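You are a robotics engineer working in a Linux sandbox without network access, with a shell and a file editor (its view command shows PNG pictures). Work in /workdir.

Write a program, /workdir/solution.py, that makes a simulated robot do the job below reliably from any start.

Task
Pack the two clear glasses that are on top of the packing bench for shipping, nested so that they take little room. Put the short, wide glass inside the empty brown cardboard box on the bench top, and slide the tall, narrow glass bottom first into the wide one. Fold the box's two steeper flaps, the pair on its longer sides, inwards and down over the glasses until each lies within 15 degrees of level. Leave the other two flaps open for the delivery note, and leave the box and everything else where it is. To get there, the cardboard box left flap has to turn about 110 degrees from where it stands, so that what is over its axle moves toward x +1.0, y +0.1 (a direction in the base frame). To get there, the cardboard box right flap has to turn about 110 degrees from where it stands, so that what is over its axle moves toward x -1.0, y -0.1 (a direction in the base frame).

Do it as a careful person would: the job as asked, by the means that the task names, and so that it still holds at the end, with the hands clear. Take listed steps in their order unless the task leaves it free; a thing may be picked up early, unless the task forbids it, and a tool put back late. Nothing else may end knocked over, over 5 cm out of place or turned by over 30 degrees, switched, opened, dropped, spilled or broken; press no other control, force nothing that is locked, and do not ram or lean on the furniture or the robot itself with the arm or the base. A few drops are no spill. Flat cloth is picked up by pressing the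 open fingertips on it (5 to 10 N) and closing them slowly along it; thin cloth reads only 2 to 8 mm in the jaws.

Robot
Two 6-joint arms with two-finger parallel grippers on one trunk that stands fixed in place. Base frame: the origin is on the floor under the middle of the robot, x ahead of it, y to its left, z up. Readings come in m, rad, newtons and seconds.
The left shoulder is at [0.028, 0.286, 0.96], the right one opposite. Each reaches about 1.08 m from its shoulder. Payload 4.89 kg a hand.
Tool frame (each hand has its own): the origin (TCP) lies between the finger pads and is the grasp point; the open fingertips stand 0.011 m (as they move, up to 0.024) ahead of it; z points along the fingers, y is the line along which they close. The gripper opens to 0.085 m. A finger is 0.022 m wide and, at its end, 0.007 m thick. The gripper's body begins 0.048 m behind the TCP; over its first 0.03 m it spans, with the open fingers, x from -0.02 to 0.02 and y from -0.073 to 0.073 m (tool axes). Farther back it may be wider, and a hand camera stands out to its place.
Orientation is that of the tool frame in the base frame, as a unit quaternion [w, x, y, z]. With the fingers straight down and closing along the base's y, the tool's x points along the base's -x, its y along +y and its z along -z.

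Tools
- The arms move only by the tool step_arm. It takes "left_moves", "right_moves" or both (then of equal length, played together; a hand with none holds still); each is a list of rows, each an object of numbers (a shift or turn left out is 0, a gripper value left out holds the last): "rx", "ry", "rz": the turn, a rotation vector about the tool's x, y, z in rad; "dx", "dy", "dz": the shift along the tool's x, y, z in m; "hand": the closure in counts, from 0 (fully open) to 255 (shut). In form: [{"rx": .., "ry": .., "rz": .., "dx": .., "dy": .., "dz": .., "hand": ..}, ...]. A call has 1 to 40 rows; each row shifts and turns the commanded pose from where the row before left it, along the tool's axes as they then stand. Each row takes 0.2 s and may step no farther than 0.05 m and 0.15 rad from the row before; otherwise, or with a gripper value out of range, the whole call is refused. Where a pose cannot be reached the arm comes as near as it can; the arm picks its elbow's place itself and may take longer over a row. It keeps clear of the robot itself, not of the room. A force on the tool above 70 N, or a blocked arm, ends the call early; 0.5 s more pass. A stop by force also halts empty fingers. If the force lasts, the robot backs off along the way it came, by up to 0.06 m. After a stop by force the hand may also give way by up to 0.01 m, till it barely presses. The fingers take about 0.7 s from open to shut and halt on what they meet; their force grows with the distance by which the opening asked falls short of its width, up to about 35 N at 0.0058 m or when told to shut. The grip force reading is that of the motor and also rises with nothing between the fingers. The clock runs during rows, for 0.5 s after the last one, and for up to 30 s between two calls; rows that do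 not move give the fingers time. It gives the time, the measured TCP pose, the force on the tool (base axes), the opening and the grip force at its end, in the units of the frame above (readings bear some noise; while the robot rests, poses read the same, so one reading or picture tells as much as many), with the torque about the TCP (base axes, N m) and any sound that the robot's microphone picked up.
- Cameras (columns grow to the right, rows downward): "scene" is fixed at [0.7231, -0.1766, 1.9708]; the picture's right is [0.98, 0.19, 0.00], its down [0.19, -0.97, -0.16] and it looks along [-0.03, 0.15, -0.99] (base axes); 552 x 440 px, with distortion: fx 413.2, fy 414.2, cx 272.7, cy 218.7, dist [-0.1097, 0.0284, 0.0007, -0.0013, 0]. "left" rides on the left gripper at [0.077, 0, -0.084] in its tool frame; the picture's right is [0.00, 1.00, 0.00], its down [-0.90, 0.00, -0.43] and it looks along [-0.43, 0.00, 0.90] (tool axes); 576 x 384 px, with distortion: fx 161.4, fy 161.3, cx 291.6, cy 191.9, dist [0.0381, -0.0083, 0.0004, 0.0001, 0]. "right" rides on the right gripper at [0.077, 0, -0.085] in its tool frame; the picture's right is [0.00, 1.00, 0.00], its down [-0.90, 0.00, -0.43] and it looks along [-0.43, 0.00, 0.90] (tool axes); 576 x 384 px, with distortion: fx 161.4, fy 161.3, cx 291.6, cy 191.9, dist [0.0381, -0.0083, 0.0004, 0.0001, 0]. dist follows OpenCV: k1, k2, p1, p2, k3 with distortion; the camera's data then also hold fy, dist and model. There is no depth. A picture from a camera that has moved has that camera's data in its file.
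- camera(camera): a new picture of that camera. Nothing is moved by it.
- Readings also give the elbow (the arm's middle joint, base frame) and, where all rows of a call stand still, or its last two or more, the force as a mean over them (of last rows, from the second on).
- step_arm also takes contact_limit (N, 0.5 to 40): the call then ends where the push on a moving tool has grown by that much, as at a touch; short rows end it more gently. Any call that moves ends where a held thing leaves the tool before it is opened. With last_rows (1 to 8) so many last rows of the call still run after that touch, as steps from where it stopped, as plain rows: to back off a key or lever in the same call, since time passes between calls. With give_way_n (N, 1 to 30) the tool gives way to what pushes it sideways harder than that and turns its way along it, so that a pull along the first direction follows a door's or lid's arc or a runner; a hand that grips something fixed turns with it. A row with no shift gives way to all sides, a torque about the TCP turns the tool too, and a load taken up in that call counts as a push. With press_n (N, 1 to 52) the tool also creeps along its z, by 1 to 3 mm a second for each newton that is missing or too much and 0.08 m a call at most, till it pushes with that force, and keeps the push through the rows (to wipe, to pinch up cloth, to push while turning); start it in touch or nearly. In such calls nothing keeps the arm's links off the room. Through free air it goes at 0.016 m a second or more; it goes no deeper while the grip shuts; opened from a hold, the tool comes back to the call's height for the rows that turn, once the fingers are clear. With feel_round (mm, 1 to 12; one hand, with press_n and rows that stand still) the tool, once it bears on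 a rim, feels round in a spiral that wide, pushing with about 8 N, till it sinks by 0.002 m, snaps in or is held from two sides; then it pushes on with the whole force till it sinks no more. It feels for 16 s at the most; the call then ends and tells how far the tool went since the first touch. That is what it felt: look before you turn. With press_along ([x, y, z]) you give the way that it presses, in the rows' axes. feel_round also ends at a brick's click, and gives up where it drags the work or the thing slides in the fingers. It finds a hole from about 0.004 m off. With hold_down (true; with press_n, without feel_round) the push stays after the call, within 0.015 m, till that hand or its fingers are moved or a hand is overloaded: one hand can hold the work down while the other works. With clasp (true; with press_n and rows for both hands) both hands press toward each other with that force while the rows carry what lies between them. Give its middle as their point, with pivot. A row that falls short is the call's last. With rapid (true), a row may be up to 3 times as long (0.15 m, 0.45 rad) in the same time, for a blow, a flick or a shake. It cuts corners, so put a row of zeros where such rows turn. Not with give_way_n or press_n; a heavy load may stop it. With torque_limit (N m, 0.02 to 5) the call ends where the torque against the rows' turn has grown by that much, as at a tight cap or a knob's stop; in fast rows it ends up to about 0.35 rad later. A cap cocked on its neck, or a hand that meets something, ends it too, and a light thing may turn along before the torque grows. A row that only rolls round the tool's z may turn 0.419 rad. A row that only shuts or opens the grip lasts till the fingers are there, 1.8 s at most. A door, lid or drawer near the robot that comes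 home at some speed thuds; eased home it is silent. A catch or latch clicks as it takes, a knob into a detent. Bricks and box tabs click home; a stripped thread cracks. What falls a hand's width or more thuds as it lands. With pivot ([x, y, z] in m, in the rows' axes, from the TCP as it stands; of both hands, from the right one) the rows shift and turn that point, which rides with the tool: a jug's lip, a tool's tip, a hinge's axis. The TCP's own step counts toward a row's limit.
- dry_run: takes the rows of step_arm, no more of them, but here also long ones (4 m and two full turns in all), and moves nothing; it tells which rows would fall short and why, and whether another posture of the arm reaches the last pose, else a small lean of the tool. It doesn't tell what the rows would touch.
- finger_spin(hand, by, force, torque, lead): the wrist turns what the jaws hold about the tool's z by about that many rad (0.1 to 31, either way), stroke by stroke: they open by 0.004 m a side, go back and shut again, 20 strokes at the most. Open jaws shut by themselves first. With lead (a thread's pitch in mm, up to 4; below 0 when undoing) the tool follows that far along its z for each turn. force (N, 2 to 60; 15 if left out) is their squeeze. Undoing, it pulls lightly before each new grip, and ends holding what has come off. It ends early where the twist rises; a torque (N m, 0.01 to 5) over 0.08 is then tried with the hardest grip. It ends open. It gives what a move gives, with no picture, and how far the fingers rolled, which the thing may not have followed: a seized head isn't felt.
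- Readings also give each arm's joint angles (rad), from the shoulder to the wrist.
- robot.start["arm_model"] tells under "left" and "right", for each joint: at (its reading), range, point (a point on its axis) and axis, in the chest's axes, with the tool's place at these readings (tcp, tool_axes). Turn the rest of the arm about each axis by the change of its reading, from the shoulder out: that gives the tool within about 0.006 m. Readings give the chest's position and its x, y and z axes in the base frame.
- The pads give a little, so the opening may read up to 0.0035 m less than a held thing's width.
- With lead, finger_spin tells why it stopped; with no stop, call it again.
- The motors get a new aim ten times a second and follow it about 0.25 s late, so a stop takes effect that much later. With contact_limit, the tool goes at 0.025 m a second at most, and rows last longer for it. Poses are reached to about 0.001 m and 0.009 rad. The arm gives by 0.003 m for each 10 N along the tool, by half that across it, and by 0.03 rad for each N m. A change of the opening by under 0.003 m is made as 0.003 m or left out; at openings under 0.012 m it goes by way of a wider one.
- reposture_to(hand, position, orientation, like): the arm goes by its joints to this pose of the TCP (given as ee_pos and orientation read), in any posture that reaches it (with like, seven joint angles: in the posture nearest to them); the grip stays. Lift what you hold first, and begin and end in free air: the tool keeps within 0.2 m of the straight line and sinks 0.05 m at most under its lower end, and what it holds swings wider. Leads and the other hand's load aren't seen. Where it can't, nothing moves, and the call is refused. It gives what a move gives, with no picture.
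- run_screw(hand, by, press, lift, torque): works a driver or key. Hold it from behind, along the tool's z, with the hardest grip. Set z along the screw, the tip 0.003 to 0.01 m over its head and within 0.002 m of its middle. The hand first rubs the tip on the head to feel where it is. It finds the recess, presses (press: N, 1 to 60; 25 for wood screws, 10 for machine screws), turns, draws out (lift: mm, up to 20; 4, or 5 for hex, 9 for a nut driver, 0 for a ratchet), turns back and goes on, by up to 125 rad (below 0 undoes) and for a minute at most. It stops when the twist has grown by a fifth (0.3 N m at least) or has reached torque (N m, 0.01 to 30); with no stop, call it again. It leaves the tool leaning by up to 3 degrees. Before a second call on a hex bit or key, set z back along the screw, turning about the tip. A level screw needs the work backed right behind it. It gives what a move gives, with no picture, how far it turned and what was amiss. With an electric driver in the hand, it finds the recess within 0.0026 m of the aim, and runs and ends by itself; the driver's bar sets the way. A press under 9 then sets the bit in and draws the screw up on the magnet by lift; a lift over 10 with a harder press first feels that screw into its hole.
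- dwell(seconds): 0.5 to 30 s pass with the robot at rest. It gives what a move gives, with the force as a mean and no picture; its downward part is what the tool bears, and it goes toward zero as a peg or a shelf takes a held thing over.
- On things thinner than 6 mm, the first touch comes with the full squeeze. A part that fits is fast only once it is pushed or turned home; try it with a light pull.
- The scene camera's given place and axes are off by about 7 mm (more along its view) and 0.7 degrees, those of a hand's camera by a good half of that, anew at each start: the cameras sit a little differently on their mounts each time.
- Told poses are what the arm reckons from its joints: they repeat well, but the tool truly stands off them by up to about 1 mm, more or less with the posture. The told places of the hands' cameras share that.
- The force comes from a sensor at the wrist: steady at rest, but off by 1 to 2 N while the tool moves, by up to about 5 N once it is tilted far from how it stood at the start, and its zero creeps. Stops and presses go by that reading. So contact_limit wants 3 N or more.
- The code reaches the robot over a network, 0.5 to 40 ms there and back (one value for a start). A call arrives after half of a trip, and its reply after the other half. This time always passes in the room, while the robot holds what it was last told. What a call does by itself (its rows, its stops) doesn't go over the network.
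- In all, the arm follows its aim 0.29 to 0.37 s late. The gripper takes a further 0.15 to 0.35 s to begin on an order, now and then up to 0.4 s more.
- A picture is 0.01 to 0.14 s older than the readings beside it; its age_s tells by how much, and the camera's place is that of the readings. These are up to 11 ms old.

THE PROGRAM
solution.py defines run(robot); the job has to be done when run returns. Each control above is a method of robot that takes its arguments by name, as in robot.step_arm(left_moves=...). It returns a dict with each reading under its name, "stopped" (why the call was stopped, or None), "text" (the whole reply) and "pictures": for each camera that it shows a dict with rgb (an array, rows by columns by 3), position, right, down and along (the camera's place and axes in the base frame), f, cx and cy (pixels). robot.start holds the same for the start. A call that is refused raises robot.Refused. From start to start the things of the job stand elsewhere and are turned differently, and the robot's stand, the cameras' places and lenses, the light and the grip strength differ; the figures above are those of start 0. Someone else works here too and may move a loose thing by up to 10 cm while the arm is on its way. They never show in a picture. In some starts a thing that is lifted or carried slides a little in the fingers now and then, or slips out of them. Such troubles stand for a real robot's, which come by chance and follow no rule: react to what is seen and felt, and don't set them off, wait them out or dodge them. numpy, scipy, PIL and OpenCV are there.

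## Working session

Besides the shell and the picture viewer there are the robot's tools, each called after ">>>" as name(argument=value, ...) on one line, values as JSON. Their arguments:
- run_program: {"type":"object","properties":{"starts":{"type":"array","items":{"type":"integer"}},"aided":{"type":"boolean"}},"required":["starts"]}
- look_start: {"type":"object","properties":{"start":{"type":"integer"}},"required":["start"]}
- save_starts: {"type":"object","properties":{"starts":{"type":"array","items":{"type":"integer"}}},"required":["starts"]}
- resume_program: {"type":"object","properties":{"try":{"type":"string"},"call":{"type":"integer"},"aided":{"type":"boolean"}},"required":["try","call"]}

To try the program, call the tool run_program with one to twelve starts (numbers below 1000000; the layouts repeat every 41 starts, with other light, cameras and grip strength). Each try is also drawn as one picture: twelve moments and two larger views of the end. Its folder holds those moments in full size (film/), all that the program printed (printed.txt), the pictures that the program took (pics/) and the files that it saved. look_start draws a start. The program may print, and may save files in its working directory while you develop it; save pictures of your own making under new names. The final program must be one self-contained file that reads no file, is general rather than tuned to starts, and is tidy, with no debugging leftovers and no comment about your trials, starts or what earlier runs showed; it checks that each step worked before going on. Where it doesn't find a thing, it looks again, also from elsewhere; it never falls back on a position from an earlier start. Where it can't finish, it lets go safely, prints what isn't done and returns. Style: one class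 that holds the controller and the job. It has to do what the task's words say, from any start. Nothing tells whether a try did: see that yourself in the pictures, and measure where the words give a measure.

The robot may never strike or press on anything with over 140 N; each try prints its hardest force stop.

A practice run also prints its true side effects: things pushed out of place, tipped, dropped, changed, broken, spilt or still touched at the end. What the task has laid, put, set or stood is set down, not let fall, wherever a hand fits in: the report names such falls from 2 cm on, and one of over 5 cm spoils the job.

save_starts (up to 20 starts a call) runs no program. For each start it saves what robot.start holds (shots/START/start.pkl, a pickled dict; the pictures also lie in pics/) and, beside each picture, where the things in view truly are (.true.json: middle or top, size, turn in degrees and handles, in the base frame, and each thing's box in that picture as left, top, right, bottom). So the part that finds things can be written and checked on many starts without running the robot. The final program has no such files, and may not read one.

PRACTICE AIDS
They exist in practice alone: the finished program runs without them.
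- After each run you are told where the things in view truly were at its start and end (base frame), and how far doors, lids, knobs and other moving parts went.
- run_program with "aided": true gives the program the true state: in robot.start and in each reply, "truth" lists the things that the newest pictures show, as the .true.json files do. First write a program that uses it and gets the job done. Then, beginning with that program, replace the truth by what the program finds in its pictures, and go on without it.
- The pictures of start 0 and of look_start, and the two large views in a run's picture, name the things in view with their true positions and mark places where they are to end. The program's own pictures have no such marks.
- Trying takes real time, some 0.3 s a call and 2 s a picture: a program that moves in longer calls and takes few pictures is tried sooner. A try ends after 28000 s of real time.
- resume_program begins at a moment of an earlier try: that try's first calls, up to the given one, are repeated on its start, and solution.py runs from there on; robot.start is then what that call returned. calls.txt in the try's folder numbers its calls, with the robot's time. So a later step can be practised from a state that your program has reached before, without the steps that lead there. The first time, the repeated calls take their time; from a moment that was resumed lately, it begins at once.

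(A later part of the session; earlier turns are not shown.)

>>> run_program(starts=[86,88,90,92,93,95,96,98,100,101])

```text
start 86: the program ran to its end; ended at 247 s after 135 calls; force stops 0; side effects: none; picture: runs/017_start86/film.png
truly, at the start (base frame, m): tea glass middle [0.932, -0.13, 0.866], turned -70.0 degrees; cardboard box middle [0.871, 0.108, 0.906], turned -129.0 degrees; drinking glass middle [0.875, -0.285, 0.879], turned 69.0 degrees; cardboard box left flap middle [0.951, 0.207, 1.048], turned to 25.0 degrees (shut -90.0, open 60.0); cardboard box right flap middle [0.791, 0.009, 1.048], turned to 25.0 degrees (shut -90.0, open 60.0)
truly, at the end (base frame, m): cardboard box middle [0.871, 0.108, 0.906], turned -129.0 degrees; cardboard box left flap middle [0.897, 0.14, 0.996], turned to -87.0 degrees (shut -90.0, open 60.0); cardboard box right flap middle [0.845, 0.076, 0.993], turned to -89.4 degrees (shut -90.0, open 60.0)
truly, parts that move: cardboard box left flap turns from -90 (shut) to 60 (open) degrees: 25 at the start, -87 to 25.1 on the way, -87 at the end; cardboard box right flap turns from -90 (shut) to 60 (open) degrees: 25 at the start, -89.4 to 25.1 on the way, -89.4 at the end; cardboard box back flap turns from -90 (shut) to 60 (open) degrees: 60 at the start, 60 to 60 on the way, 60 at the end; cardboard box front flap turns from -90 (shut) to 60 (open) degrees: 60 at the start, 60 to 60 on the way, 60 at the end; hire remotes drawer slides from 0 (shut) to 312 (open) mm: 0 at the start, 0 to 0 on the way, 0 at the end; brackets drawer slides from 0 (shut) to 312 (open) mm: 0 at the start, 0 to 0 on the way, 0 at the end; bag sealer arm turns from 36 (shut) to 0 (open) degrees: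 36 at the start, 36 to 36 on the way, 36 at the end
DBG LOST short wide glass [ 0.93113659 -0.13050216  0.86821482]
DBG slid short wide glass [ 0.3 -4.4 -1.6]
DBG slid tall narrow glass [-0.2  3.1  1. ]
Done: the glasses are nested in the box and both steep flaps lie level.

start 88: the program ran to its end; ended at 133 s after 72 calls; force stops 0; side effects: none; picture: runs/017_start88/film.png
truly, at the start (base frame, m): tea glass middle [0.866, -0.389, 0.866], turned 161.0 degrees; cardboard box middle [0.782, 0.046, 0.906], turned -155.0 degrees; drinking glass middle [0.711, -0.233, 0.879], turned -108.0 degrees; cardboard box left flap middle [0.898, 0.099, 1.048], turned to 25.0 degrees (shut -90.0, open 60.0); cardboard box right flap middle [0.666, -0.007, 1.048], turned to 25.0 degrees (shut -90.0, open 60.0); cardboard box front flap middle [0.709, 0.205, 1.027], turned to 60.0 degrees (shut -90.0, open 60.0)
truly, at the end (base frame, m): cardboard box middle [0.782, 0.046, 0.906], turned -155.0 degrees; cardboard box left flap middle [0.819, 0.063, 0.996], turned to -86.9 degrees (shut -90.0, open 60.0); cardboard box right flap middle [0.745, 0.029, 0.993], turned to -89.3 degrees (shut -90.0, open 60.0)
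truly, parts that move: cardboard box left flap turns from -90 (shut) to 60 (open) degrees: 25 at the start, -86.9 to 25.1 on the way, -86.9 at the end; cardboard box right flap turns from -90 (shut) to 60 (open) degrees: 25 at the start, -89.3 to 25 on the way, -89.3 at the end; cardboard box front flap turns from -90 (shut) to 60 (open) degrees: 60 at the start, 60 to 60 on the way, 60 at the end; cardboard box back flap turns from -90 (shut) to 60 (open) degrees: 60 at the start, 60 to 60 on the way, 60 at the end; hire remotes drawer slides from 0 (shut) to 312 (open) mm: 0 at the start, 0 to 0 on the way, 0 at the end; brackets drawer slides from 0 (shut) to 312 (open) mm: 0 at the start, 0 to 0 on the way, 0 at the end; bag sealer arm turns from 36 (shut) to 0 (open) degrees: 36 at the start, 36 to 36 on the way, 36 at the end
Done: the glasses are nested in the box and both steep flaps lie level.

start 90: the program ran to its end; ended at 183 s after 96 calls; force stops 0; side effects: none; picture: runs/017_start90/film.png
truly, at the start (base frame, m): tea glass middle [0.944, -0.179, 0.866], turned -2.0 degrees; cardboard box middle [0.857, 0.098, 0.906], turned 43.0 degrees; drinking glass middle [0.716, -0.343, 0.879], turned 141.0 degrees; cardboard box left flap middle [0.764, 0.011, 1.048], turned to 25.0 degrees (shut -90.0, open 60.0); cardboard box right flap middle [0.95, 0.185, 1.048], turned to 25.0 degrees (shut -90.0, open 60.0); cardboard box back flap middle [0.738, 0.225, 1.027], turned to 60.0 degrees (shut -90.0, open 60.0)
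truly, at the end (base frame, m): cardboard box middle [0.857, 0.098, 0.906], turned 43.0 degrees; cardboard box left flap middle [0.827, 0.07, 0.993], turned to -89.5 degrees (shut -90.0, open 60.0); cardboard box right flap middle [0.887, 0.126, 0.995], turned to -87.2 degrees (shut -90.0, open 60.0)
truly, parts that move: cardboard box left flap turns from -90 (shut) to 60 (open) degrees: 25 at the start, -89.5 to 25 on the way, -89.5 at the end; cardboard box right flap turns from -90 (shut) to 60 (open) degrees: 25 at the start, -87.2 to 25.1 on the way, -87.2 at the end; cardboard box back flap turns from -90 (shut) to 60 (open) degrees: 60 at the start, 60 to 60 on the way, 60 at the end; cardboard box front flap turns from -90 (shut) to 60 (open) degrees: 60 at the start, 60 to 60 on the way, 60 at the end; brackets drawer slides from 0 (shut) to 312 (open) mm: 0 at the start, 0 to 0 on the way, 0 at the end; hire remotes drawer slides from 0 (shut) to 312 (open) mm: 0 at the start, 0 to 0 on the way, 0 at the end; bag sealer arm turns from 36 (shut) to 0 (open) degrees: 36 at the start, 36 to 36 on the way, 36 at the end; label printer start button slides from 0 (shut) to 3 (open) mm: -0 at the start, -0 to -0 on the way, -0 at the end
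DBG slid short wide glass [ 1.5  1.1 -2.4]
Done: the glasses are nested in the box and both steep flaps lie level.

start 92: the program ran to its end; ended at 137 s after 68 calls; force stops 0; side effects: none; picture: runs/017_start92/film.png
truly, at the start (base frame, m): tea glass middle [0.721, -0.391, 0.866], turned -75.0 degrees; cardboard box middle [0.775, 0.163, 0.906], turned 116.0 degrees; drinking glass middle [0.9, -0.201, 0.879], turned 24.0 degrees; cardboard box left flap middle [0.831, 0.048, 1.048], turned to 25.0 degrees (shut -90.0, open 60.0); cardboard box right flap middle [0.719, 0.278, 1.048], turned to 25.0 degrees (shut -90.0, open 60.0); cardboard box back flap middle [0.619, 0.086, 1.027], turned to 60.0 degrees (shut -90.0, open 60.0)
truly, at the end (base frame, m): tea glass middle [0.759, 0.157, 0.872], turned 158.0 degrees; cardboard box middle [0.775, 0.163, 0.906], turned 116.0 degrees; cardboard box left flap middle [0.793, 0.126, 0.995], turned to -87.5 degrees (shut -90.0, open 60.0); cardboard box right flap middle [0.757, 0.2, 0.993], turned to -89.7 degrees (shut -90.0, open 60.0)
truly, parts that move: cardboard box left flap turns from -90 (shut) to 60 (open) degrees: 25 at the start, -87.5 to 25.1 on the way, -87.5 at the end; cardboard box right flap turns from -90 (shut) to 60 (open) degrees: 25 at the start, -89.7 to 25 on the way, -89.7 at the end; cardboard box back flap turns from -90 (shut) to 60 (open) degrees: 60 at the start, 60 to 60 on the way, 60 at the end; cardboard box front flap turns from -90 (shut) to 60 (open) degrees: 60 at the start, 60 to 60 on the way, 60 at the end; hire remotes drawer slides from 0 (shut) to 312 (open) mm: 0 at the start, 0 to 0 on the way, 0 at the end; brackets drawer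 slides from 0 (shut) to 312 (open) mm: 0 at the start, 0 to 0 on the way, 0 at the end
Done: the glasses are nested in the box and both steep flaps lie level.

start 93: the program ran to its end; ended at 139 s after 71 calls; force stops 0; side effects: none; picture: runs/017_start93/film.png
truly, at the start (base frame, m): tea glass middle [0.937, -0.337, 0.866], turned 127.0 degrees; cardboard box middle [0.855, 0.065, 0.906], turned -74.0 degrees; drinking glass middle [0.714, -0.347, 0.879], turned -103.0 degrees; cardboard box left flap middle [0.82, 0.188, 1.048], turned to 25.0 degrees (shut -90.0, open 60.0); cardboard box right flap middle [0.89, -0.058, 1.048], turned to 25.0 degrees (shut -90.0, open 60.0); cardboard box front flap middle [0.687, 0.017, 1.027], turned to 60.0 degrees (shut -90.0, open 60.0)
truly, at the end (base frame, m): tea glass middle [0.83, 0.063, 0.872], turned 39.0 degrees; cardboard box middle [0.855, 0.065, 0.906], turned -74.0 degrees; drinking glass middle [0.829, 0.062, 0.897], turned 146.0 degrees; cardboard box left flap middle [0.844, 0.104, 0.993], turned to -89.2 degrees (shut -90.0, open 60.0); cardboard box right flap middle [0.866, 0.026, 0.996], turned to -86.7 degrees (shut -90.0, open 60.0)
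truly, parts that move: cardboard box left flap turns from -90 (shut) to 60 (open) degrees: 25 at the start, -89.2 to 25 on the way, -89.2 at the end; cardboard box right flap turns from -90 (shut) to 60 (open) degrees: 25 at the start, -86.7 to 25.1 on the way, -86.7 at the end; cardboard box front flap turns from -90 (shut) to 60 (open) degrees: 60 at the start, 60 to 60 on the way, 60 at the end; cardboard box back flap turns from -90 (shut) to 60 (open) degrees: 60 at the start, 60 to 60 on the way, 60 at the end; hire remotes drawer slides from 0 (shut) to 312 (open) mm: 0 at the start, 0 to 0 on the way, 0 at the end; brackets drawer slides from 0 (shut) to 312 (open) mm: 0 at the start, 0 to 0 on the way, 0 at the end
DBG slid tall narrow glass [ 0.3  2.8 -0.9]
Done: the glasses are nested in the box and both steep flaps lie level.

start 95: the program ran to its end; ended at 239 s after 130 calls; force stops 0; side effects: none; picture: runs/017_start95/film.png
truly, at the start (base frame, m): tea glass middle [0.915, -0.114, 0.866], turned 138.0 degrees; cardboard box middle [0.82, 0.189, 0.906], turned -139.0 degrees; drinking glass middle [0.95, -0.381, 0.879], turned 151.0 degrees; cardboard box left flap middle [0.916, 0.273, 1.048], turned to 25.0 degrees (shut -90.0, open 60.0); cardboard box right flap middle [0.724, 0.105, 1.048], turned to 25.0 degrees (shut -90.0, open 60.0); cardboard box front flap middle [0.706, 0.321, 1.027], turned to 60.0 degrees (shut -90.0, open 60.0)
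truly, at the end (base frame, m): cardboard box middle [0.82, 0.189, 0.906], turned -139.0 degrees; cardboard box left flap middle [0.851, 0.216, 0.996], turned to -87.1 degrees (shut -90.0, open 60.0); cardboard box right flap middle [0.789, 0.162, 0.993], turned to -89.4 degrees (shut -90.0, open 60.0)
truly, parts that move: cardboard box left flap turns from -90 (shut) to 60 (open) degrees: 25 at the start, -87.1 to 25.1 on the way, -87.1 at the end; cardboard box right flap turns from -90 (shut) to 60 (open) degrees: 25 at the start, -89.4 to 25 on the way, -89.4 at the end; cardboard box front flap turns from -90 (shut) to 60 (open) degrees: 60 at the start, 60 to 60 on the way, 60 at the end; cardboard box back flap turns from -90 (shut) to 60 (open) degrees: 60 at the start, 60 to 60 on the way, 60 at the end; brackets drawer slides from 0 (shut) to 312 (open) mm: 0 at the start, 0 to 0 on the way, 0 at the end; hire remotes drawer slides from 0 (shut) to 312 (open) mm: 0 at the start, 0 to 0 on the way, 0 at the end; bag sealer arm turns from 36 (shut) to 0 (open) degrees: 36 at the start, 36 to 36 on the way, 36 at the end; label printer start button slides from 0 (shut) to 3 (open) mm: -0 at the start, -0 to -0 on the way, -0 at the end
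DBG slid short wide glass [ 1.4  0.  -5.9]
DBG slid short wide glass [ 1.5  2.3 -1.1]
DBG slid tall narrow glass [ 1.1  6.1 -1.8]
Done: the glasses are nested in the box and both steep flaps lie level.

start 96: the program ran to its end; ended at 144 s after 74 calls; force stops 0; side effects: none; picture: runs/017_start96/film.png
truly, at the start (base frame, m): tea glass middle [0.936, -0.234, 0.866], turned 22.0 degrees; cardboard box middle [0.818, 0.105, 0.906], turned -50.0 degrees; drinking glass middle [0.785, -0.16, 0.879], turned 151.0 degrees; cardboard box left flap middle [0.737, 0.203, 1.048], turned to 25.0 degrees (shut -90.0, open 60.0); cardboard box right flap middle [0.899, 0.007, 1.048], turned to 25.0 degrees (shut -90.0, open 60.0); cardboard box front flap middle [0.684, -0.006, 1.027], turned to 60.0 degrees (shut -90.0, open 60.0)
truly, at the end (base frame, m): tea glass middle [0.812, 0.101, 0.872], turned 131.0 degrees; cardboard box middle [0.818, 0.105, 0.906], turned -50.0 degrees; drinking glass middle [0.812, 0.101, 0.897], turned -29.0 degrees; cardboard box left flap middle [0.792, 0.137, 0.993], turned to -90.0 degrees (shut -90.0, open 60.0); cardboard box right flap middle [0.844, 0.073, 0.995], turned to -87.9 degrees (shut -90.0, open 60.0)
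truly, parts that move: cardboard box left flap turns from -90 (shut) to 60 (open) degrees: 25 at the start, -90 to 25 on the way, -90 at the end; cardboard box right flap turns from -90 (shut) to 60 (open) degrees: 25 at the start, -87.9 to 25.1 on the way, -87.9 at the end; cardboard box front flap turns from -90 (shut) to 60 (open) degrees: 60 at the start, 60 to 60 on the way, 60 at the end; cardboard box back flap turns from -90 (shut) to 60 (open) degrees: 60 at the start, 60 to 60 on the way, 60 at the end; hire remotes drawer slides from 0 (shut) to 312 (open) mm: 0 at the start, 0 to 0 on the way, 0 at the end; brackets drawer slides from 0 (shut) to 312 (open) mm: 0 at the start, 0 to 0 on the way, 0 at the end
Done: the glasses are nested in the box and both steep flaps lie level.

start 98: the program ran to its end; ended at 171 s after 99 calls; force stops 0; side effects: none; picture: runs/017_start98/film.png
truly, at the start (base frame, m): tea glass middle [0.984, -0.256, 0.866], turned 8.0 degrees; cardboard box middle [0.829, 0.085, 0.906], turned 107.0 degrees; drinking glass middle [0.771, -0.296, 0.879], turned 126.0 degrees; cardboard box left flap middle [0.866, -0.037, 1.048], turned to 25.0 degrees (shut -90.0, open 60.0); cardboard box right flap middle [0.792, 0.207, 1.048], turned to 25.0 degrees (shut -90.0, open 60.0); cardboard box back flap middle [0.662, 0.035, 1.027], turned to 60.0 degrees (shut -90.0, open 60.0)
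truly, at the end (base frame, m): tea glass middle [0.801, 0.087, 0.872], turned -70.0 degrees; cardboard box middle [0.829, 0.085, 0.906], turned 107.0 degrees; drinking glass middle [0.8, 0.086, 0.897], turned 1.0 degrees; cardboard box left flap middle [0.841, 0.046, 0.995], turned to -87.8 degrees (shut -90.0, open 60.0); cardboard box right flap middle [0.817, 0.124, 0.993], turned to -90.0 degrees (shut -90.0, open 60.0)
truly, parts that move: cardboard box left flap turns from -90 (shut) to 60 (open) degrees: 25 at the start, -87.8 to 25.1 on the way, -87.8 at the end; cardboard box right flap turns from -90 (shut) to 60 (open) degrees: 25 at the start, -90 to 25.1 on the way, -90 at the end; cardboard box back flap turns from -90 (shut) to 60 (open) degrees: 60 at the start, 60 to 60 on the way, 60 at the end; cardboard box front flap turns from -90 (shut) to 60 (open) degrees: 60 at the start, 60 to 60 on the way, 60 at the end; hire remotes drawer slides from 0 (shut) to 312 (open) mm: 0 at the start, 0 to 0 on the way, 0 at the end; brackets drawer slides from 0 (shut) to 312 (open) mm: 0 at the start, 0 to 0 on the way, 0 at the end
DBG LOST short wide glass [ 0.98455595 -0.25621573  0.86758512]
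DBG glass moved short wide glass right [ 0.985 -0.256  0.82 ] [ 1.004 -0.326  0.82 ]
DBG slid short wide glass [ 0.4  0.1 -3.6]
DBG slid short wide glass [ 1.5 -2.4  1.5]
DBG slid tall narrow glass [ 0.1  2.9 -1.6]
Done: the glasses are nested in the box and both steep flaps lie level.

start 100: the program ran to its end; ended at 135 s after 69 calls; force stops 0; side effects: none; picture: runs/017_start100/film.png
truly, at the start (base frame, m): tea glass middle [0.923, -0.308, 0.866], turned 170.0 degrees; cardboard box middle [0.786, 0.025, 0.906], turned 62.0 degrees; drinking glass middle [0.7, -0.353, 0.879], turned 16.0 degrees; cardboard box left flap middle [0.725, -0.088, 1.048], turned to 25.0 degrees (shut -90.0, open 60.0); cardboard box right flap middle [0.847, 0.138, 1.048], turned to 25.0 degrees (shut -90.0, open 60.0); cardboard box back flap middle [0.632, 0.108, 1.027], turned to 60.0 degrees (shut -90.0, open 60.0)
truly, at the end (base frame, m): cardboard box middle [0.788, 0.029, 0.906], turned 62.0 degrees; cardboard box left flap middle [0.769, -0.007, 0.993], turned to -90.0 degrees (shut -90.0, open 60.0); cardboard box right flap middle [0.807, 0.065, 0.995], turned to -87.9 degrees (shut -90.0, open 60.0)
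truly, parts that move: cardboard box left flap turns from -90 (shut) to 60 (open) degrees: 25 at the start, -90 to 28.1 on the way, -90 at the end; cardboard box right flap turns from -90 (shut) to 60 (open) degrees: 25 at the start, -87.9 to 25.1 on the way, -87.9 at the end; cardboard box back flap turns from -90 (shut) to 60 (open) degrees: 60 at the start, 60 to 60 on the way, 60 at the end; cardboard box front flap turns from -90 (shut) to 60 (open) degrees: 60 at the start, 60 to 60 on the way, 60 at the end; hire remotes drawer slides from 0 (shut) to 312 (open) mm: 0 at the start, 0 to 0 on the way, 0 at the end; brackets drawer slides from 0 (shut) to 312 (open) mm: 0 at the start, 0 to 0 on the way, 0 at the end; bag sealer arm turns from 36 (shut) to 0 (open) degrees: 36 at the start, 36 to 36 on the way, 36 at the end
Done: the glasses are nested in the box and both steep flaps lie level.

start 101: the program ran to its end; ended at 139 s after 71 calls; force stops 0; side effects: none; picture: runs/017_start101/film.png
truly, at the start (base frame, m): tea glass middle [1.029, -0.342, 0.866], turned 89.0 degrees; cardboard box middle [0.955, -0.13, 0.906], turned 91.0 degrees; drinking glass middle [0.737, -0.408, 0.879], turned -121.0 degrees; cardboard box left flap middle [0.956, -0.258, 1.048], turned to 25.0 degrees (shut -90.0, open 60.0); cardboard box right flap middle [0.954, -0.002, 1.048], turned to 25.0 degrees (shut -90.0, open 60.0)
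truly, at the end (base frame, m): cardboard box middle [0.955, -0.13, 0.906], turned 90.0 degrees; drinking glass middle [0.93, -0.116, 0.897], turned 142.0 degrees; cardboard box left flap middle [0.955, -0.171, 0.995], turned to -87.9 degrees (shut -90.0, open 60.0); cardboard box right flap middle [0.955, -0.089, 0.993], turned to -90.0 degrees (shut -90.0, open 60.0)
truly, parts that move: cardboard box left flap turns from -90 (shut) to 60 (open) degrees: 25 at the start, -87.9 to 25.1 on the way, -87.9 at the end; cardboard box right flap turns from -90 (shut) to 60 (open) degrees: 25 at the start, -90 to 25.1 on the way, -90 at the end; cardboard box back flap turns from -90 (shut) to 60 (open) degrees: 60 at the start, 60 to 60 on the way, 60 at the end; cardboard box front flap turns from -90 (shut) to 60 (open) degrees: 60 at the start, 60 to 60 on the way, 60 at the end; hire remotes drawer slides from 0 (shut) to 312 (open) mm: 0 at the start, 0 to 0 on the way, 0 at the end; brackets drawer slides from 0 (shut) to 312 (open) mm: 0 at the start, 0 to 0 on the way, 0 at the end
Done: the glasses are nested in the box and both steep flaps lie level.
```

```bash
cd /workdir; ls; ls dev; cat dev/fin.sh; cat dev/mk.sh; wc -l dev/p*.py dev/final.py
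```

```text
__pycache__
chk.py
dev
pics
runs
shots
solution.py
start0
view
a.txt
b.txt
base.py
bm.py
bx.py
cal0.pkl
cal1.pkl
data.py
e1.py
e2.py
ed.py
ex1.py
ex2.py
ex3.py
ex4.py
fin.sh
final.py
flap.pkl
flap0.pkl
flap1.pkl
h.pkl
h0.pkl
h1.pkl
held.pkl
ly0.py
ly1.py
ly2.py
ly3.py
ly4.py
lyd.py
mk.sh
offl.py
old
p1_head.py
p2_kin.py
p3_move.py
p4_see.py
p5_job.py
p6_dbg.py
pf.py
q1.py
q2.py
rp.py
sl.py
study.py
study2.py
sw.py
t1.py
t2.py
t3.py
t4.py
t5.py
t6.py
v0.py
v1.py
v2.py
v2b.py
v3.py
v4.py
v5.py
v6.py
v7.py
v8.py
v9.py
w1.py
w2.py
w3.py
w4.py
w5.py
w6.py
w7.py
w8.py
cd /workdir/dev; cat p1_head.py p2_kin.py p3_move.py p4_see.py p5_job.py | grep -v DBG > final.py; python3 -m pyflakes final.py 2>/dev/null; python3 -c "compile(open('/workdir/dev/final.py').read(),'s','exec')"; wc -l final.py
cd /workdir/dev; cat p1_head.py p2_kin.py p3_move.py p4_see.py p5_job.py p6_dbg.py > ../solution.py; python3 -m pyflakes ../solution.py 2>/dev/null; python3 -c "compile(open('/workdir/solution.py').read(),'s','exec')"
   111 dev/p1_head.py
   389 dev/p2_kin.py
   101 dev/p3_move.py
   469 dev/p4_see.py
   232 dev/p5_job.py
    20 dev/p6_dbg.py
    22 dev/pf.py
  1282 dev/final.py
  2626 total
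```

```bash
cd /workdir; sh dev/fin.sh; sed -n 1,420p dev/final.py
```

```text
1282 final.py
"""Pack two glasses, nested, into the cardboard box and fold its two steep flaps."""

from collections import namedtuple
from contextlib import suppress

import cv2
import numpy as np
from scipy import ndimage
from scipy.spatial.transform import Rotation

UP = np.array([0.0, 0.0, 1.0])
HANDS = ("right", "left")

# The right arm (the left one is its mirror image); lengths in m, joints in rad.
ARM_BASE = np.array([0.06, -0.42, 0.96])
UPPER_ARM, FOREARM, WRIST_OFFSET, WRIST_LINK, TOOL_LENGTH = 0.425, 0.392, 0.134, 0.1, 0.242
MIRROR = {"right": np.array([1.0, 1.0, 1.0]), "left": np.array([1.0, -1.0, 1.0])}
JOINT_LOW = np.array([-1.3, -1.0, 0.0, 0.0, 0.3, -3.05])
JOINT_HIGH = np.array([1.3, 1.9, 2.6, 4.2, 2.84, 3.05])
PARKED = np.array([-0.85, -0.35, 1.6, 1.25, 1.57, 0.0])
OPEN, SHUT, OPEN_GAP = 0, 255, 0.085
TOUCH = 4  # the force in N that counts as a touch
PAD_BALLS = 14

# A hand's camera in tool axes, as designed, and a picture with its camera's pose and lens.
CAMERA_PLACE = np.array([0.077, 0.0, -0.085])
CAMERA_AXES = Rotation.from_rotvec([-0.3488, -0.3493, 1.5425]).as_matrix()
View = namedtuple("View", "camera position axes lens shade edges lines")
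# The least scores of an outline: where the thing is expected, and where it may be anywhere.
BOX_SEEN = 0.45
GLASS_SEEN, GLASS_FOUND = 0.4, 0.5
LYING_SEEN, LYING_FOUND = 0.2, 0.26
# Where to look from: the hand, its x and y from the box, and its camera's heading.
VANTAGES = (("right", -0.13, -0.2, 0.9), ("right", -0.1, -0.45, 0.3), ("right", -0.08, -0.03, 0.4),
            ("left", -0.08, 0.03, -0.4), ("left", -0.13, 0.2, -0.9), ("left", -0.1, 0.4, -0.3))
VANTAGE_HEIGHT, VANTAGE_TILT = 1.2, 0.65

# The room.
BENCH_TOP, CLUTTER_TOP, WALL_X = 0.82, 0.93, 1.2
BENCH_MIDDLE, BENCH_SPAN = np.array([0.85, 0.0, BENCH_TOP]), (0.28, 0.58)
SHELF_CORNER = (0.97, 1.40)  # x and z of its lower front edge
BENCH_TOOLS_CORNER = (0.93, 0.42, 1.07)  # they stand beyond this x and y, up to this z

# The box: u runs across the hinges of the steep flaps, v along them.
HALF_U, HALF_V, BOX_TOP, BOX_FLOOR = 0.102, 0.122, 0.993, 0.826
FLAP_LENGTH, FLAP_HALF_WIDTH = 0.122, 0.116
STEEP, SHALLOW, FOLDED, FOLDED_ENOUGH = np.radians([25.0, 60.0, -87.0, -77.0])
SIDES = (-1, 1)

# The heel is the radius and height of the ring that shows round a glass's thick bottom.
Glass = namedtuple("Glass", "name radius rim height heel pad_depth")
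WIDE = Glass("short wide glass", 0.0395, 0.0384, 0.092, (0.034, 0.007), 0.015)
TALL = Glass("tall narrow glass", 0.0320, 0.0299, 0.118, (0.031, 0.014), 0.013)
GLASSES = (WIDE, TALL)
NESTED_RISE, NESTED_OFFSET = 0.012, 0.014

# How a glass sits in the hand: the fingers' tilt when it is upright, and its foot in tool axes.
Grip = namedtuple("Grip", "glass tilt foot")
TILTS = np.radians([-55, -40, -25, *range(-10, 56, 5)])
NESTING_TILTS = np.radians(np.arange(0, 36, 5))
LOW_CAMERA = np.radians(-15)  # tilted beyond this, the hand fits under a flap but sees poorly
# Grips for a lying glass, as tilt and share of its height. Only the first can stand it up.
LYING_GRIPS = ((-0.96, 0.8), (1.57, 0.5), (-1.57, 0.5), (2.18, 0.2))
HEADINGS = np.radians(np.arange(-180, 180, 7.5))
HOVER = 0.048
AMPLE, ROOMY, TIGHT = 0.024, 0.016, 0.003


def unit(vectors):
    return vectors / np.linalg.norm(vectors, axis=-1, keepdims=True)


def dot(a, b):
    return (a * b).sum(-1)


def vec(*parts):
    return np.stack(np.broadcast_arrays(*parts), -1)


def turned(rotations, vectors):
    return np.einsum("...ij,...j->...i", rotations, vectors)


def beyond(*excesses):
    """Distance to a block, from how far a point lies outside it along each axis."""
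    return np.sqrt(sum(np.maximum(excess, 0) ** 2 for excess in excesses))


def grid(*axes):
    return np.stack(np.meshgrid(*axes, indexing="ij"), -1).reshape(-1, len(axes))


class GlassPacker:
    """Controller and job: sees the bench, plans both arms round the box, and packs it."""

    def __init__(self, robot):
        self.robot = robot
        self.state = robot.start
        self.random = np.random.default_rng(0)
        self.aim = {hand: self.measured_pose(hand) for hand in HANDS}
        self.mount = {hand: CAMERA_PLACE for hand in HANDS}
        self.pad_edges = {hand: [] for hand in HANDS}
        self.scene_shift = np.zeros(3)
        self.box = None
        self.flaps = {side: STEEP for side in SIDES}
        self.first_scene = self.spots = None
        self.feet = {}
        self.measured, self.boxed = set(), set()
        self.held = self.held_pose = None

    # ---------------------------------------------------------------- kinematics

    @staticmethod
    def tool_axes(heading, tilt):
        """Fingers down, closing level, tilted towards the heading, where the camera sits."""
        x = vec(np.cos(tilt) * np.cos(heading), np.cos(tilt) * np.sin(heading), np.sin(tilt))
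        z = vec(np.sin(tilt) * np.cos(heading), np.sin(tilt) * np.sin(heading), -np.cos(tilt))
        return np.stack([x, np.cross(z, x), z], -1)

    @staticmethod
    def inverse(hand, position, axes):
        """Joint angles for tool poses, and the reach that is left over."""
        mirror = MIRROR[hand]
        x, z = axes[..., 0] * mirror, axes[..., 2] * mirror
        wrist = position * mirror - TOOL_LENGTH * z - ARM_BASE
        offset = np.minimum(WRIST_OFFSET / np.hypot(wrist[..., 0], wrist[..., 1]), 1)
        pan = np.arctan2(wrist[..., 1], wrist[..., 0]) - np.arcsin(offset)
        ahead, aside = vec(np.cos(pan), np.sin(pan), 0), vec(-np.sin(pan), np.cos(pan), 0)
        link = unit(np.cross(z, aside))
        end = wrist - WRIST_LINK * link
        out, up = dot(end, ahead), end[..., 2]
        span = np.hypot(out, up)
        bend = (span ** 2 - UPPER_ARM ** 2 - FOREARM ** 2) / (2 * UPPER_ARM * FOREARM)
        elbow = np.arccos(np.clip(bend, -1, 1))
        lift = np.arctan2(out, up) - np.arctan2(FOREARM * np.sin(elbow),
                                                UPPER_ARM + FOREARM * np.cos(elbow))
        pitch = lift + elbow + np.arctan2(link[..., 2], dot(link, ahead))
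        swing = np.arccos(np.clip(dot(z, aside), -1, 1))
        roll = np.arctan2(dot(x, np.cross(link, z)), -dot(x, link))
        return vec(pan, lift, elbow, pitch, swing, roll), UPPER_ARM + FOREARM - span

    @staticmethod
    def forward(hand, joints):
        """Tool position and axes, and points along the forearm and the wrist."""
        pan = joints[..., 0]
        lift, elbow, pitch, swing, roll = (joints[..., k, None] for k in range(1, 6))
        ahead, aside = vec(np.cos(pan), np.sin(pan), 0), vec(-np.sin(pan), np.cos(pan), 0)
        knee = ARM_BASE + 0.007 * aside + UPPER_ARM * (np.sin(lift) * ahead + np.cos(lift) * UP)
        end = knee + FOREARM * (np.sin(lift + elbow) * ahead + np.cos(lift + elbow) * UP)
        corner = end + (WRIST_OFFSET - 0.007) * aside
        link = np.cos(lift + elbow - pitch) * ahead - np.sin(lift + elbow - pitch) * UP
        z = np.cos(swing) * aside + np.sin(swing) * np.cross(aside, link)
        x = np.sin(roll) * np.cross(link, z) - np.cos(roll) * link
        position = corner + WRIST_LINK * link + TOOL_LENGTH * z
        points = ([knee + (end - knee) * share for share in (0.4, 0.55, 0.7, 0.8, 0.9)]
                  + [end + aside * step for step in (-0.018, 0.015, 0.05, 0.085)]
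                  + [corner + link * step for step in (-0.018, 0.015, 0.045, 0.075)])
        mirror = MIRROR[hand]
        x, z = x * mirror, z * mirror
        axes = np.stack([x, np.cross(z, x), z], -1)
        return position * mirror, axes, np.stack(points, -2) * mirror

    @staticmethod
    def fingertip(gap):
        """How far the fingertips stand ahead of the TCP at this opening."""
        return np.sqrt(0.057 ** 2 - (gap / 2 - 0.0057) ** 2) - 0.0325

    @staticmethod
    def upright(tilt):
        """The way up, in the axes of a tool that is tilted this far."""
        return np.array([np.sin(tilt), 0, -np.cos(tilt)])

    def grip_at(self, glass, tilt, share=None):
        """The grip with the pads' middle just under the rim, or at a share of the height."""
        pad = np.array([0, 0, self.fingertip(2 * glass.radius) - 0.017])
        height = glass.height - glass.pad_depth if share is None else share * glass.height
        return Grip(glass, tilt, pad - height * self.upright(tilt))

    def grip_pose(self, grip, foot, heading):
        """The tool pose at which a gripped glass stands upright on this point."""
        axes = self.tool_axes(heading, grip.tilt)
        return foot - turned(axes, grip.foot), axes

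    def lying_grip_pose(self, grip, lying):
        """The tool pose for a grip on a lying glass, given as its x, y and its mouth's heading."""
        x, y, heading = np.moveaxis(lying, -1, 0)
        axes = self.tool_axes(heading + np.pi * (grip.tilt < 0),
                              grip.tilt - np.copysign(np.pi / 2, grip.tilt))
        middle = grip.foot + grip.glass.height / 2 * self.upright(grip.tilt)
        return vec(x, y, BENCH_TOP + grip.glass.radius) - turned(axes, middle), axes

    # ---------------------------------------------------------------- clearance

    def tool_balls(self, gap, grip=None):
        """Balls (x, y, z, radius in tool axes) that fill the hand and its load, pads first."""
        y, tip, shut = gap / 2, self.fingertip(gap), 1 - gap / OPEN_GAP
        if gap == 0:
            balls = [(x, 0, tip - back, 0.0078) for x in (-0.004, 0.004)
                     for back in np.linspace(0.007, 0.034, PAD_BALLS // 2)]
        else:
            balls = [(x, side * (y + 0.004), tip - back, 0.007) for side in SIDES
                     for x in (-0.005, 0.005) for back in (0.006, 0.019)]
        for side in SIDES:
            balls += [(0, side * (y + 0.007), tip - 0.036, 0.012),
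                      (0, side * (y + 0.015), tip - 0.05, 0.017),
                      (0, side * (y / 2 + 0.041 - 0.002 * shut), -0.062 + 0.018 * shut, 0.013),
                      (0, side * (0.058 - 0.006 * shut), -0.084 + 0.021 * shut, 0.014),
                      (0, side * (y / 2 + 0.01), tip / 2 - 0.06, 0.021),
                      (0, side * 0.026, -0.085, 0.024)]
        balls += [(0, 0, -0.09, 0.033), (0.08, -0.008, -0.096, 0.025), (0.08, 0.008, -0.096, 0.025),
                  (0.052, 0, -0.115, 0.018)]
        balls += [(0, 0, z, 0.04) for z in (-0.12, -0.15, -0.18, -0.21, -0.24, -0.262)]
        if grip is not None:
            radius, height = grip.glass.radius, grip.glass.height
            up, across = self.upright(grip.tilt), self.upright(grip.tilt + np.pi / 2)
            balls += [(*(grip.foot + up * rise), radius)
                      for rise in np.linspace(radius, height - radius / 2, 4)]
            for angle in np.arange(10) * np.pi / 5:
                out = (radius - 0.009) * (np.cos(angle) * across + [0, np.sin(angle), 0])
                balls.append((*(grip.foot + out + 0.008 * up), 0.009))
        return np.array(balls)

    def arm_balls(self, hand, joints, balls):
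        """Centres and radii of the balls of hand, wrist and forearm at these joint angles."""
        position, axes, points = self.forward(hand, joints)
        tool = position[..., None, :] + balls[:, :3] @ np.swapaxes(axes, -1, -2)
        radii = np.r_[balls[:, 3], np.full(points.shape[-2], 0.041)]
        return np.concatenate([tool, points], -2).astype(np.float32), radii.astype(np.float32)

    @staticmethod
    def box_axes(box):
        yaw = box[..., 2]
        return vec(np.cos(yaw), np.sin(yaw), 0), vec(-np.sin(yaw), np.cos(yaw), 0)

    def box_coordinates(self, points):
        x, y = points[..., 0] - float(self.box[0]), points[..., 1] - float(self.box[1])
        cos, sin = float(np.cos(self.box[2])), float(np.sin(self.box[2]))
        return x * cos + y * sin, y * cos - x * sin, points[..., 2] - BOX_TOP

    @staticmethod
    def board_distance(out, along, rise, angle, length, half_width):
        """Distance to a board that leans outward by an angle from a hinge at the origin."""
        sin, cos = np.sin(angle, dtype=np.float32), np.cos(angle, dtype=np.float32)
        return beyond(np.abs(out * sin + rise * cos - length / 2) - length / 2,
                      np.abs(along) - half_width, np.abs(out * cos - rise * sin) - 0.002)

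    def flap_distance(self, points, side, angle):
        u, v, rise = self.box_coordinates(points)
        return self.board_distance(side * u - HALF_U, v, rise, angle, FLAP_LENGTH, HALF_V)

    def room_distance(self, points, ignore=()):
        """Distance from points to the box, the standing glasses and the room."""
        x, y, z = points[..., 0], points[..., 1], points[..., 2]
        tools_x, tools_y, tools_z = BENCH_TOOLS_CORNER
        distances = [WALL_X - x, beyond(SHELF_CORNER[0] - x, SHELF_CORNER[1] - z),
                     beyond(tools_x - x, tools_y - y, z - tools_z)]
        if self.box is None:
            distances.append(beyond(BENCH_MIDDLE[0] - BENCH_SPAN[0] - x, z - BOX_TOP - FLAP_LENGTH))
        else:
            u, v, rise = self.box_coordinates(points)
            out_u, out_v, wall = np.abs(u) - HALF_U, np.abs(v) - HALF_V, BOX_TOP - BENCH_TOP
            distances += [self.board_distance(out_u, v, rise, np.pi, wall, HALF_V),
                          self.board_distance(out_v, u, rise, np.pi, wall, HALF_U),
                          self.board_distance(out_v, u, rise - 0.004, SHALLOW, FLAP_LENGTH, HALF_U)]
            distances += [self.flap_distance(points, side, angle)
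                          for side, angle in self.flaps.items() if side not in ignore]
        for glass, foot in self.feet.items():
            if glass not in ignore:
                foot_x, foot_y, foot_z = map(float, foot)
                distances.append(beyond(np.hypot(x - foot_x, y - foot_y) - glass.radius,
                                        z - foot_z - glass.height))
        return np.minimum.reduce(distances)

    @staticmethod
    def joint_margin(joints, spare=np.inf):
        """Room to the joints' limits and to the end of the reach, scaled to weigh as metres."""
        room = np.minimum(joints - JOINT_LOW, JOINT_HIGH - joints).min(-1)
        return np.minimum(0.25 * (room - 0.03), 3 * (spare - 0.002))

    def clearance(self, hand, joints, balls, ignore=()):
        centres, radii = self.arm_balls(hand, joints, balls)
        return (self.room_distance(centres, ignore) - radii).min(-1)

    # ---------------------------------------------------------------- planning

    def search(self, cost, seeds, spread, rounds=12, count=200, keep=10, shrink=0.75):
        """Minimise a vectorised cost by varying the best candidates ever more finely."""
        pool, costs = seeds, cost(seeds)
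        for step in range(rounds):
            best = np.argsort(costs)[:keep]
            pool, costs = pool[best], costs[best]
            noise = self.random.standard_normal((count, pool.shape[1]))
            noise *= self.random.uniform(0.2, 1, (count, 1)) * spread * shrink ** step
            trials = pool[self.random.integers(len(pool), size=count)] + noise
            pool, costs = np.vstack([pool, trials]), np.r_[costs, cost(trials)]
        return pool[costs.argmin()], costs.min()

    def stroke_margin(self, hand, grip, positions, axes, rise=HOVER):
        """The least room that hand, arm and glass have on their way straight down to each pose."""
        ignore = GLASSES if rise > HOVER else (grip.glass,)
        balls = self.tool_balls(OPEN_GAP, grip)
        margin = np.full(positions.shape[:-1], np.inf)
        for height in np.linspace(rise, 0, 3):
            joints, spare = self.inverse(hand, positions + height * UP, axes)
            margin = np.minimum(margin, self.joint_margin(joints, spare))
            live = margin > -TIGHT
            clear = self.clearance(hand, joints[live], balls, ignore)
            margin[live] = np.minimum(margin[live], clear)
        return self.capped(margin)

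    def stances(self, hand, grips, feet, rise=HOVER):
        """For each foot point and grip: the best margin of a vertical stroke, and its heading."""
        margins = np.empty((len(feet), len(grips), len(HEADINGS)))
        for index, grip in enumerate(grips):
            positions, axes = self.grip_pose(grip, feet[:, None], HEADINGS)
            awkwardness = 0.004 * abs(grip.tilt - 0.25)
            margins[:, index] = self.stroke_margin(hand, grip, positions, axes, rise) - awkwardness
        return margins.max(-1), HEADINGS[margins.argmax(-1)]

    @staticmethod
    def capped(margin):
        return np.minimum(margin, AMPLE + 0.1 * (margin - AMPLE))

    def route(self, hand, goal, gap):
        """Dense joint angles from the present aim to a goal and their clearances, or None."""
        start = self.inverse(hand, *self.aim[hand])[0]
        balls = self.tool_balls(gap, self.held)
        ends, radii = self.arm_balls(hand, np.array([start, goal]), balls)
        end_low = (ends[..., 2] - radii).min(-1)
        end_places, end_axes, _ = self.forward(hand, np.array([start, goal]))

        def spread_out(vias, steps):
            vias = vias.reshape(len(vias), -1, 6)
            knots = np.concatenate([np.tile(start, (len(vias), 1, 1)), vias,
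                                    np.tile(goal, (len(vias), 1, 1))], 1)
            at = np.linspace(0, knots.shape[1] - 1, steps * (knots.shape[1] - 1) + 1)
            weights = np.maximum(1 - np.abs(at[:, None] - np.arange(knots.shape[1])), 0)
            return weights @ knots

        def assess(paths):
            position, axes, _ = self.forward(hand, paths)
            centres, radii = self.arm_balls(hand, paths, balls)
            clear = (self.room_distance(centres) - radii).min(-1)
            away = np.linalg.norm(position[..., None, :2] - end_places[:, :2], axis=-1)
            floor = np.minimum(CLUTTER_TOP, (end_low - 0.035 + away).min(-1))
            clear = np.minimum(clear, (centres[..., 2] - radii).min(-1) - floor)
            return np.minimum(clear, self.joint_margin(paths) + 0.01), position, axes

        def cost(vias):
            paths = spread_out(vias, 10)
            clear, position, axes = assess(paths)
            strides = np.linalg.norm(np.diff(position, axis=1), axis=-1)
            worry = (np.maximum(0.045 - clear, 0) / 0.03) ** 4
            worry += 20 * np.maximum(0.2 - paths[..., 2], 0) / 0.2
            if self.held is not None:
                worry += 20 * np.maximum(0.93 - axes[..., 2, :] @ end_axes[1, 2], 0)
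            length = np.linalg.norm(np.diff(paths, axis=1), axis=-1).sum(-1)
            return (((strides + 0.004) * (worry[:, 1:] + worry[:, :-1])).sum(-1)
                    + 3 * (strides ** 2).sum(-1) + 0.03 * length)

        spread = np.tile([0.1, 0.12, 0.2, 0.2, 0.15, 0.3], 3)
        for attempt in range(3):
            count = 300 * (attempt + 1)
            shares = np.sort(self.random.uniform(-0.4, 1.4, (count, 3, 1)).clip(0, 1), 1)
            raised = self.random.uniform(0, 0.55, (count, 3, 1)) * [0, -1, 0, -0.6, 0, 0]
            drawn_in = self.random.uniform(0, 0.5, (count, 3, 1)) * [0, -0.5, 1, 0.5, 0, 0]
            seeds = (start + shares * (goal - start) + raised + drawn_in).reshape(count, -1)
            seeds[0] = np.linspace(start, goal, 5)[1:-1].ravel()
            vias, _ = self.search(cost, seeds, spread, rounds=16 + 6 * attempt, count=110,
                                  keep=6, shrink=0.91)
            path = spread_out(vias[None], 60)[0]
            clear = assess(path[None])[0][0]
            wanted = min(clear[0] - 0.004, clear[-1] - 0.004, ROOMY if attempt == 0 else 2 * TIGHT)
            if clear.min() >= wanted:
                return path, clear
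        return None

    def box_spots(self):
        """Foot points on the floor of the box, and how far each is from its middle."""
        u, v = grid(np.linspace(-0.048, 0.048, 13), np.linspace(-0.066, 0.066, 17)).T
        across, along = self.box_axes(self.box)
        feet = [*self.box[:2], BOX_FLOOR] + u[:, None] * across + v[:, None] * along
        return feet, np.hypot(u, v)

    def targets(self, hand, grips):
        """Where the gripped glass can be put in the box: feet, margins and headings."""
        if grips[0].glass is TALL:
            feet = self.feet[WIDE][None] + NESTED_RISE * UP
            return (feet, *self.stances(hand, grips, feet, self.nesting_rise()))
        feet, off_centre = self.box_spots()
        margins, headings = self.stances(hand, grips, feet)
        live = margins.max(-1) > max(0, margins.max() - 0.015)
        nesting = np.zeros(len(feet))
        nesting[live] = self.stances(hand, [self.grip_at(TALL, tilt) for tilt in NESTING_TILTS],
                                     feet[live] + NESTED_RISE * UP, self.nesting_rise())[0].max(-1)
        margins = np.minimum(margins, nesting[:, None] + 0.003) - 0.03 * off_centre[:, None]
        return feet, margins, headings

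    @staticmethod
    def nesting_rise():
        return WIDE.height - NESTED_RISE + 0.018

    def plan_transfer(self, glass):
        """Hand, grip and heading to take a glass with, and a spot to set it down on the way.

        The spot is None where one grip serves both to take the glass and to pack it.
        """
        grips = [self.grip_at(glass, tilt) for tilt in TILTS]
        picks, headings = np.swapaxes([self.stances(hand, grips, self.feet[glass][None])
                                       for hand in HANDS], 0, 1)[:, :, 0]
        picks = np.minimum(picks, np.where(TILTS < LOW_CAMERA, TIGHT, np.inf))
        puts = np.array([self.targets(hand, grips)[1].max(0) for hand in HANDS])
        values, relayed = np.minimum(picks, puts), None
        if values.max() < min(ROOMY, puts.max() - 0.004):
            spots = self.free_spots(glass)
            stances = np.array([self.stances(hand, grips, spots)[0] for hand in HANDS])
            onward = np.minimum(stances, puts[:, None]).max((0, 2))
            way = np.linalg.norm(spots - self.feet[glass], axis=1)
            via = np.minimum(stances, onward[:, None]) - 0.005 * way[:, None]
```

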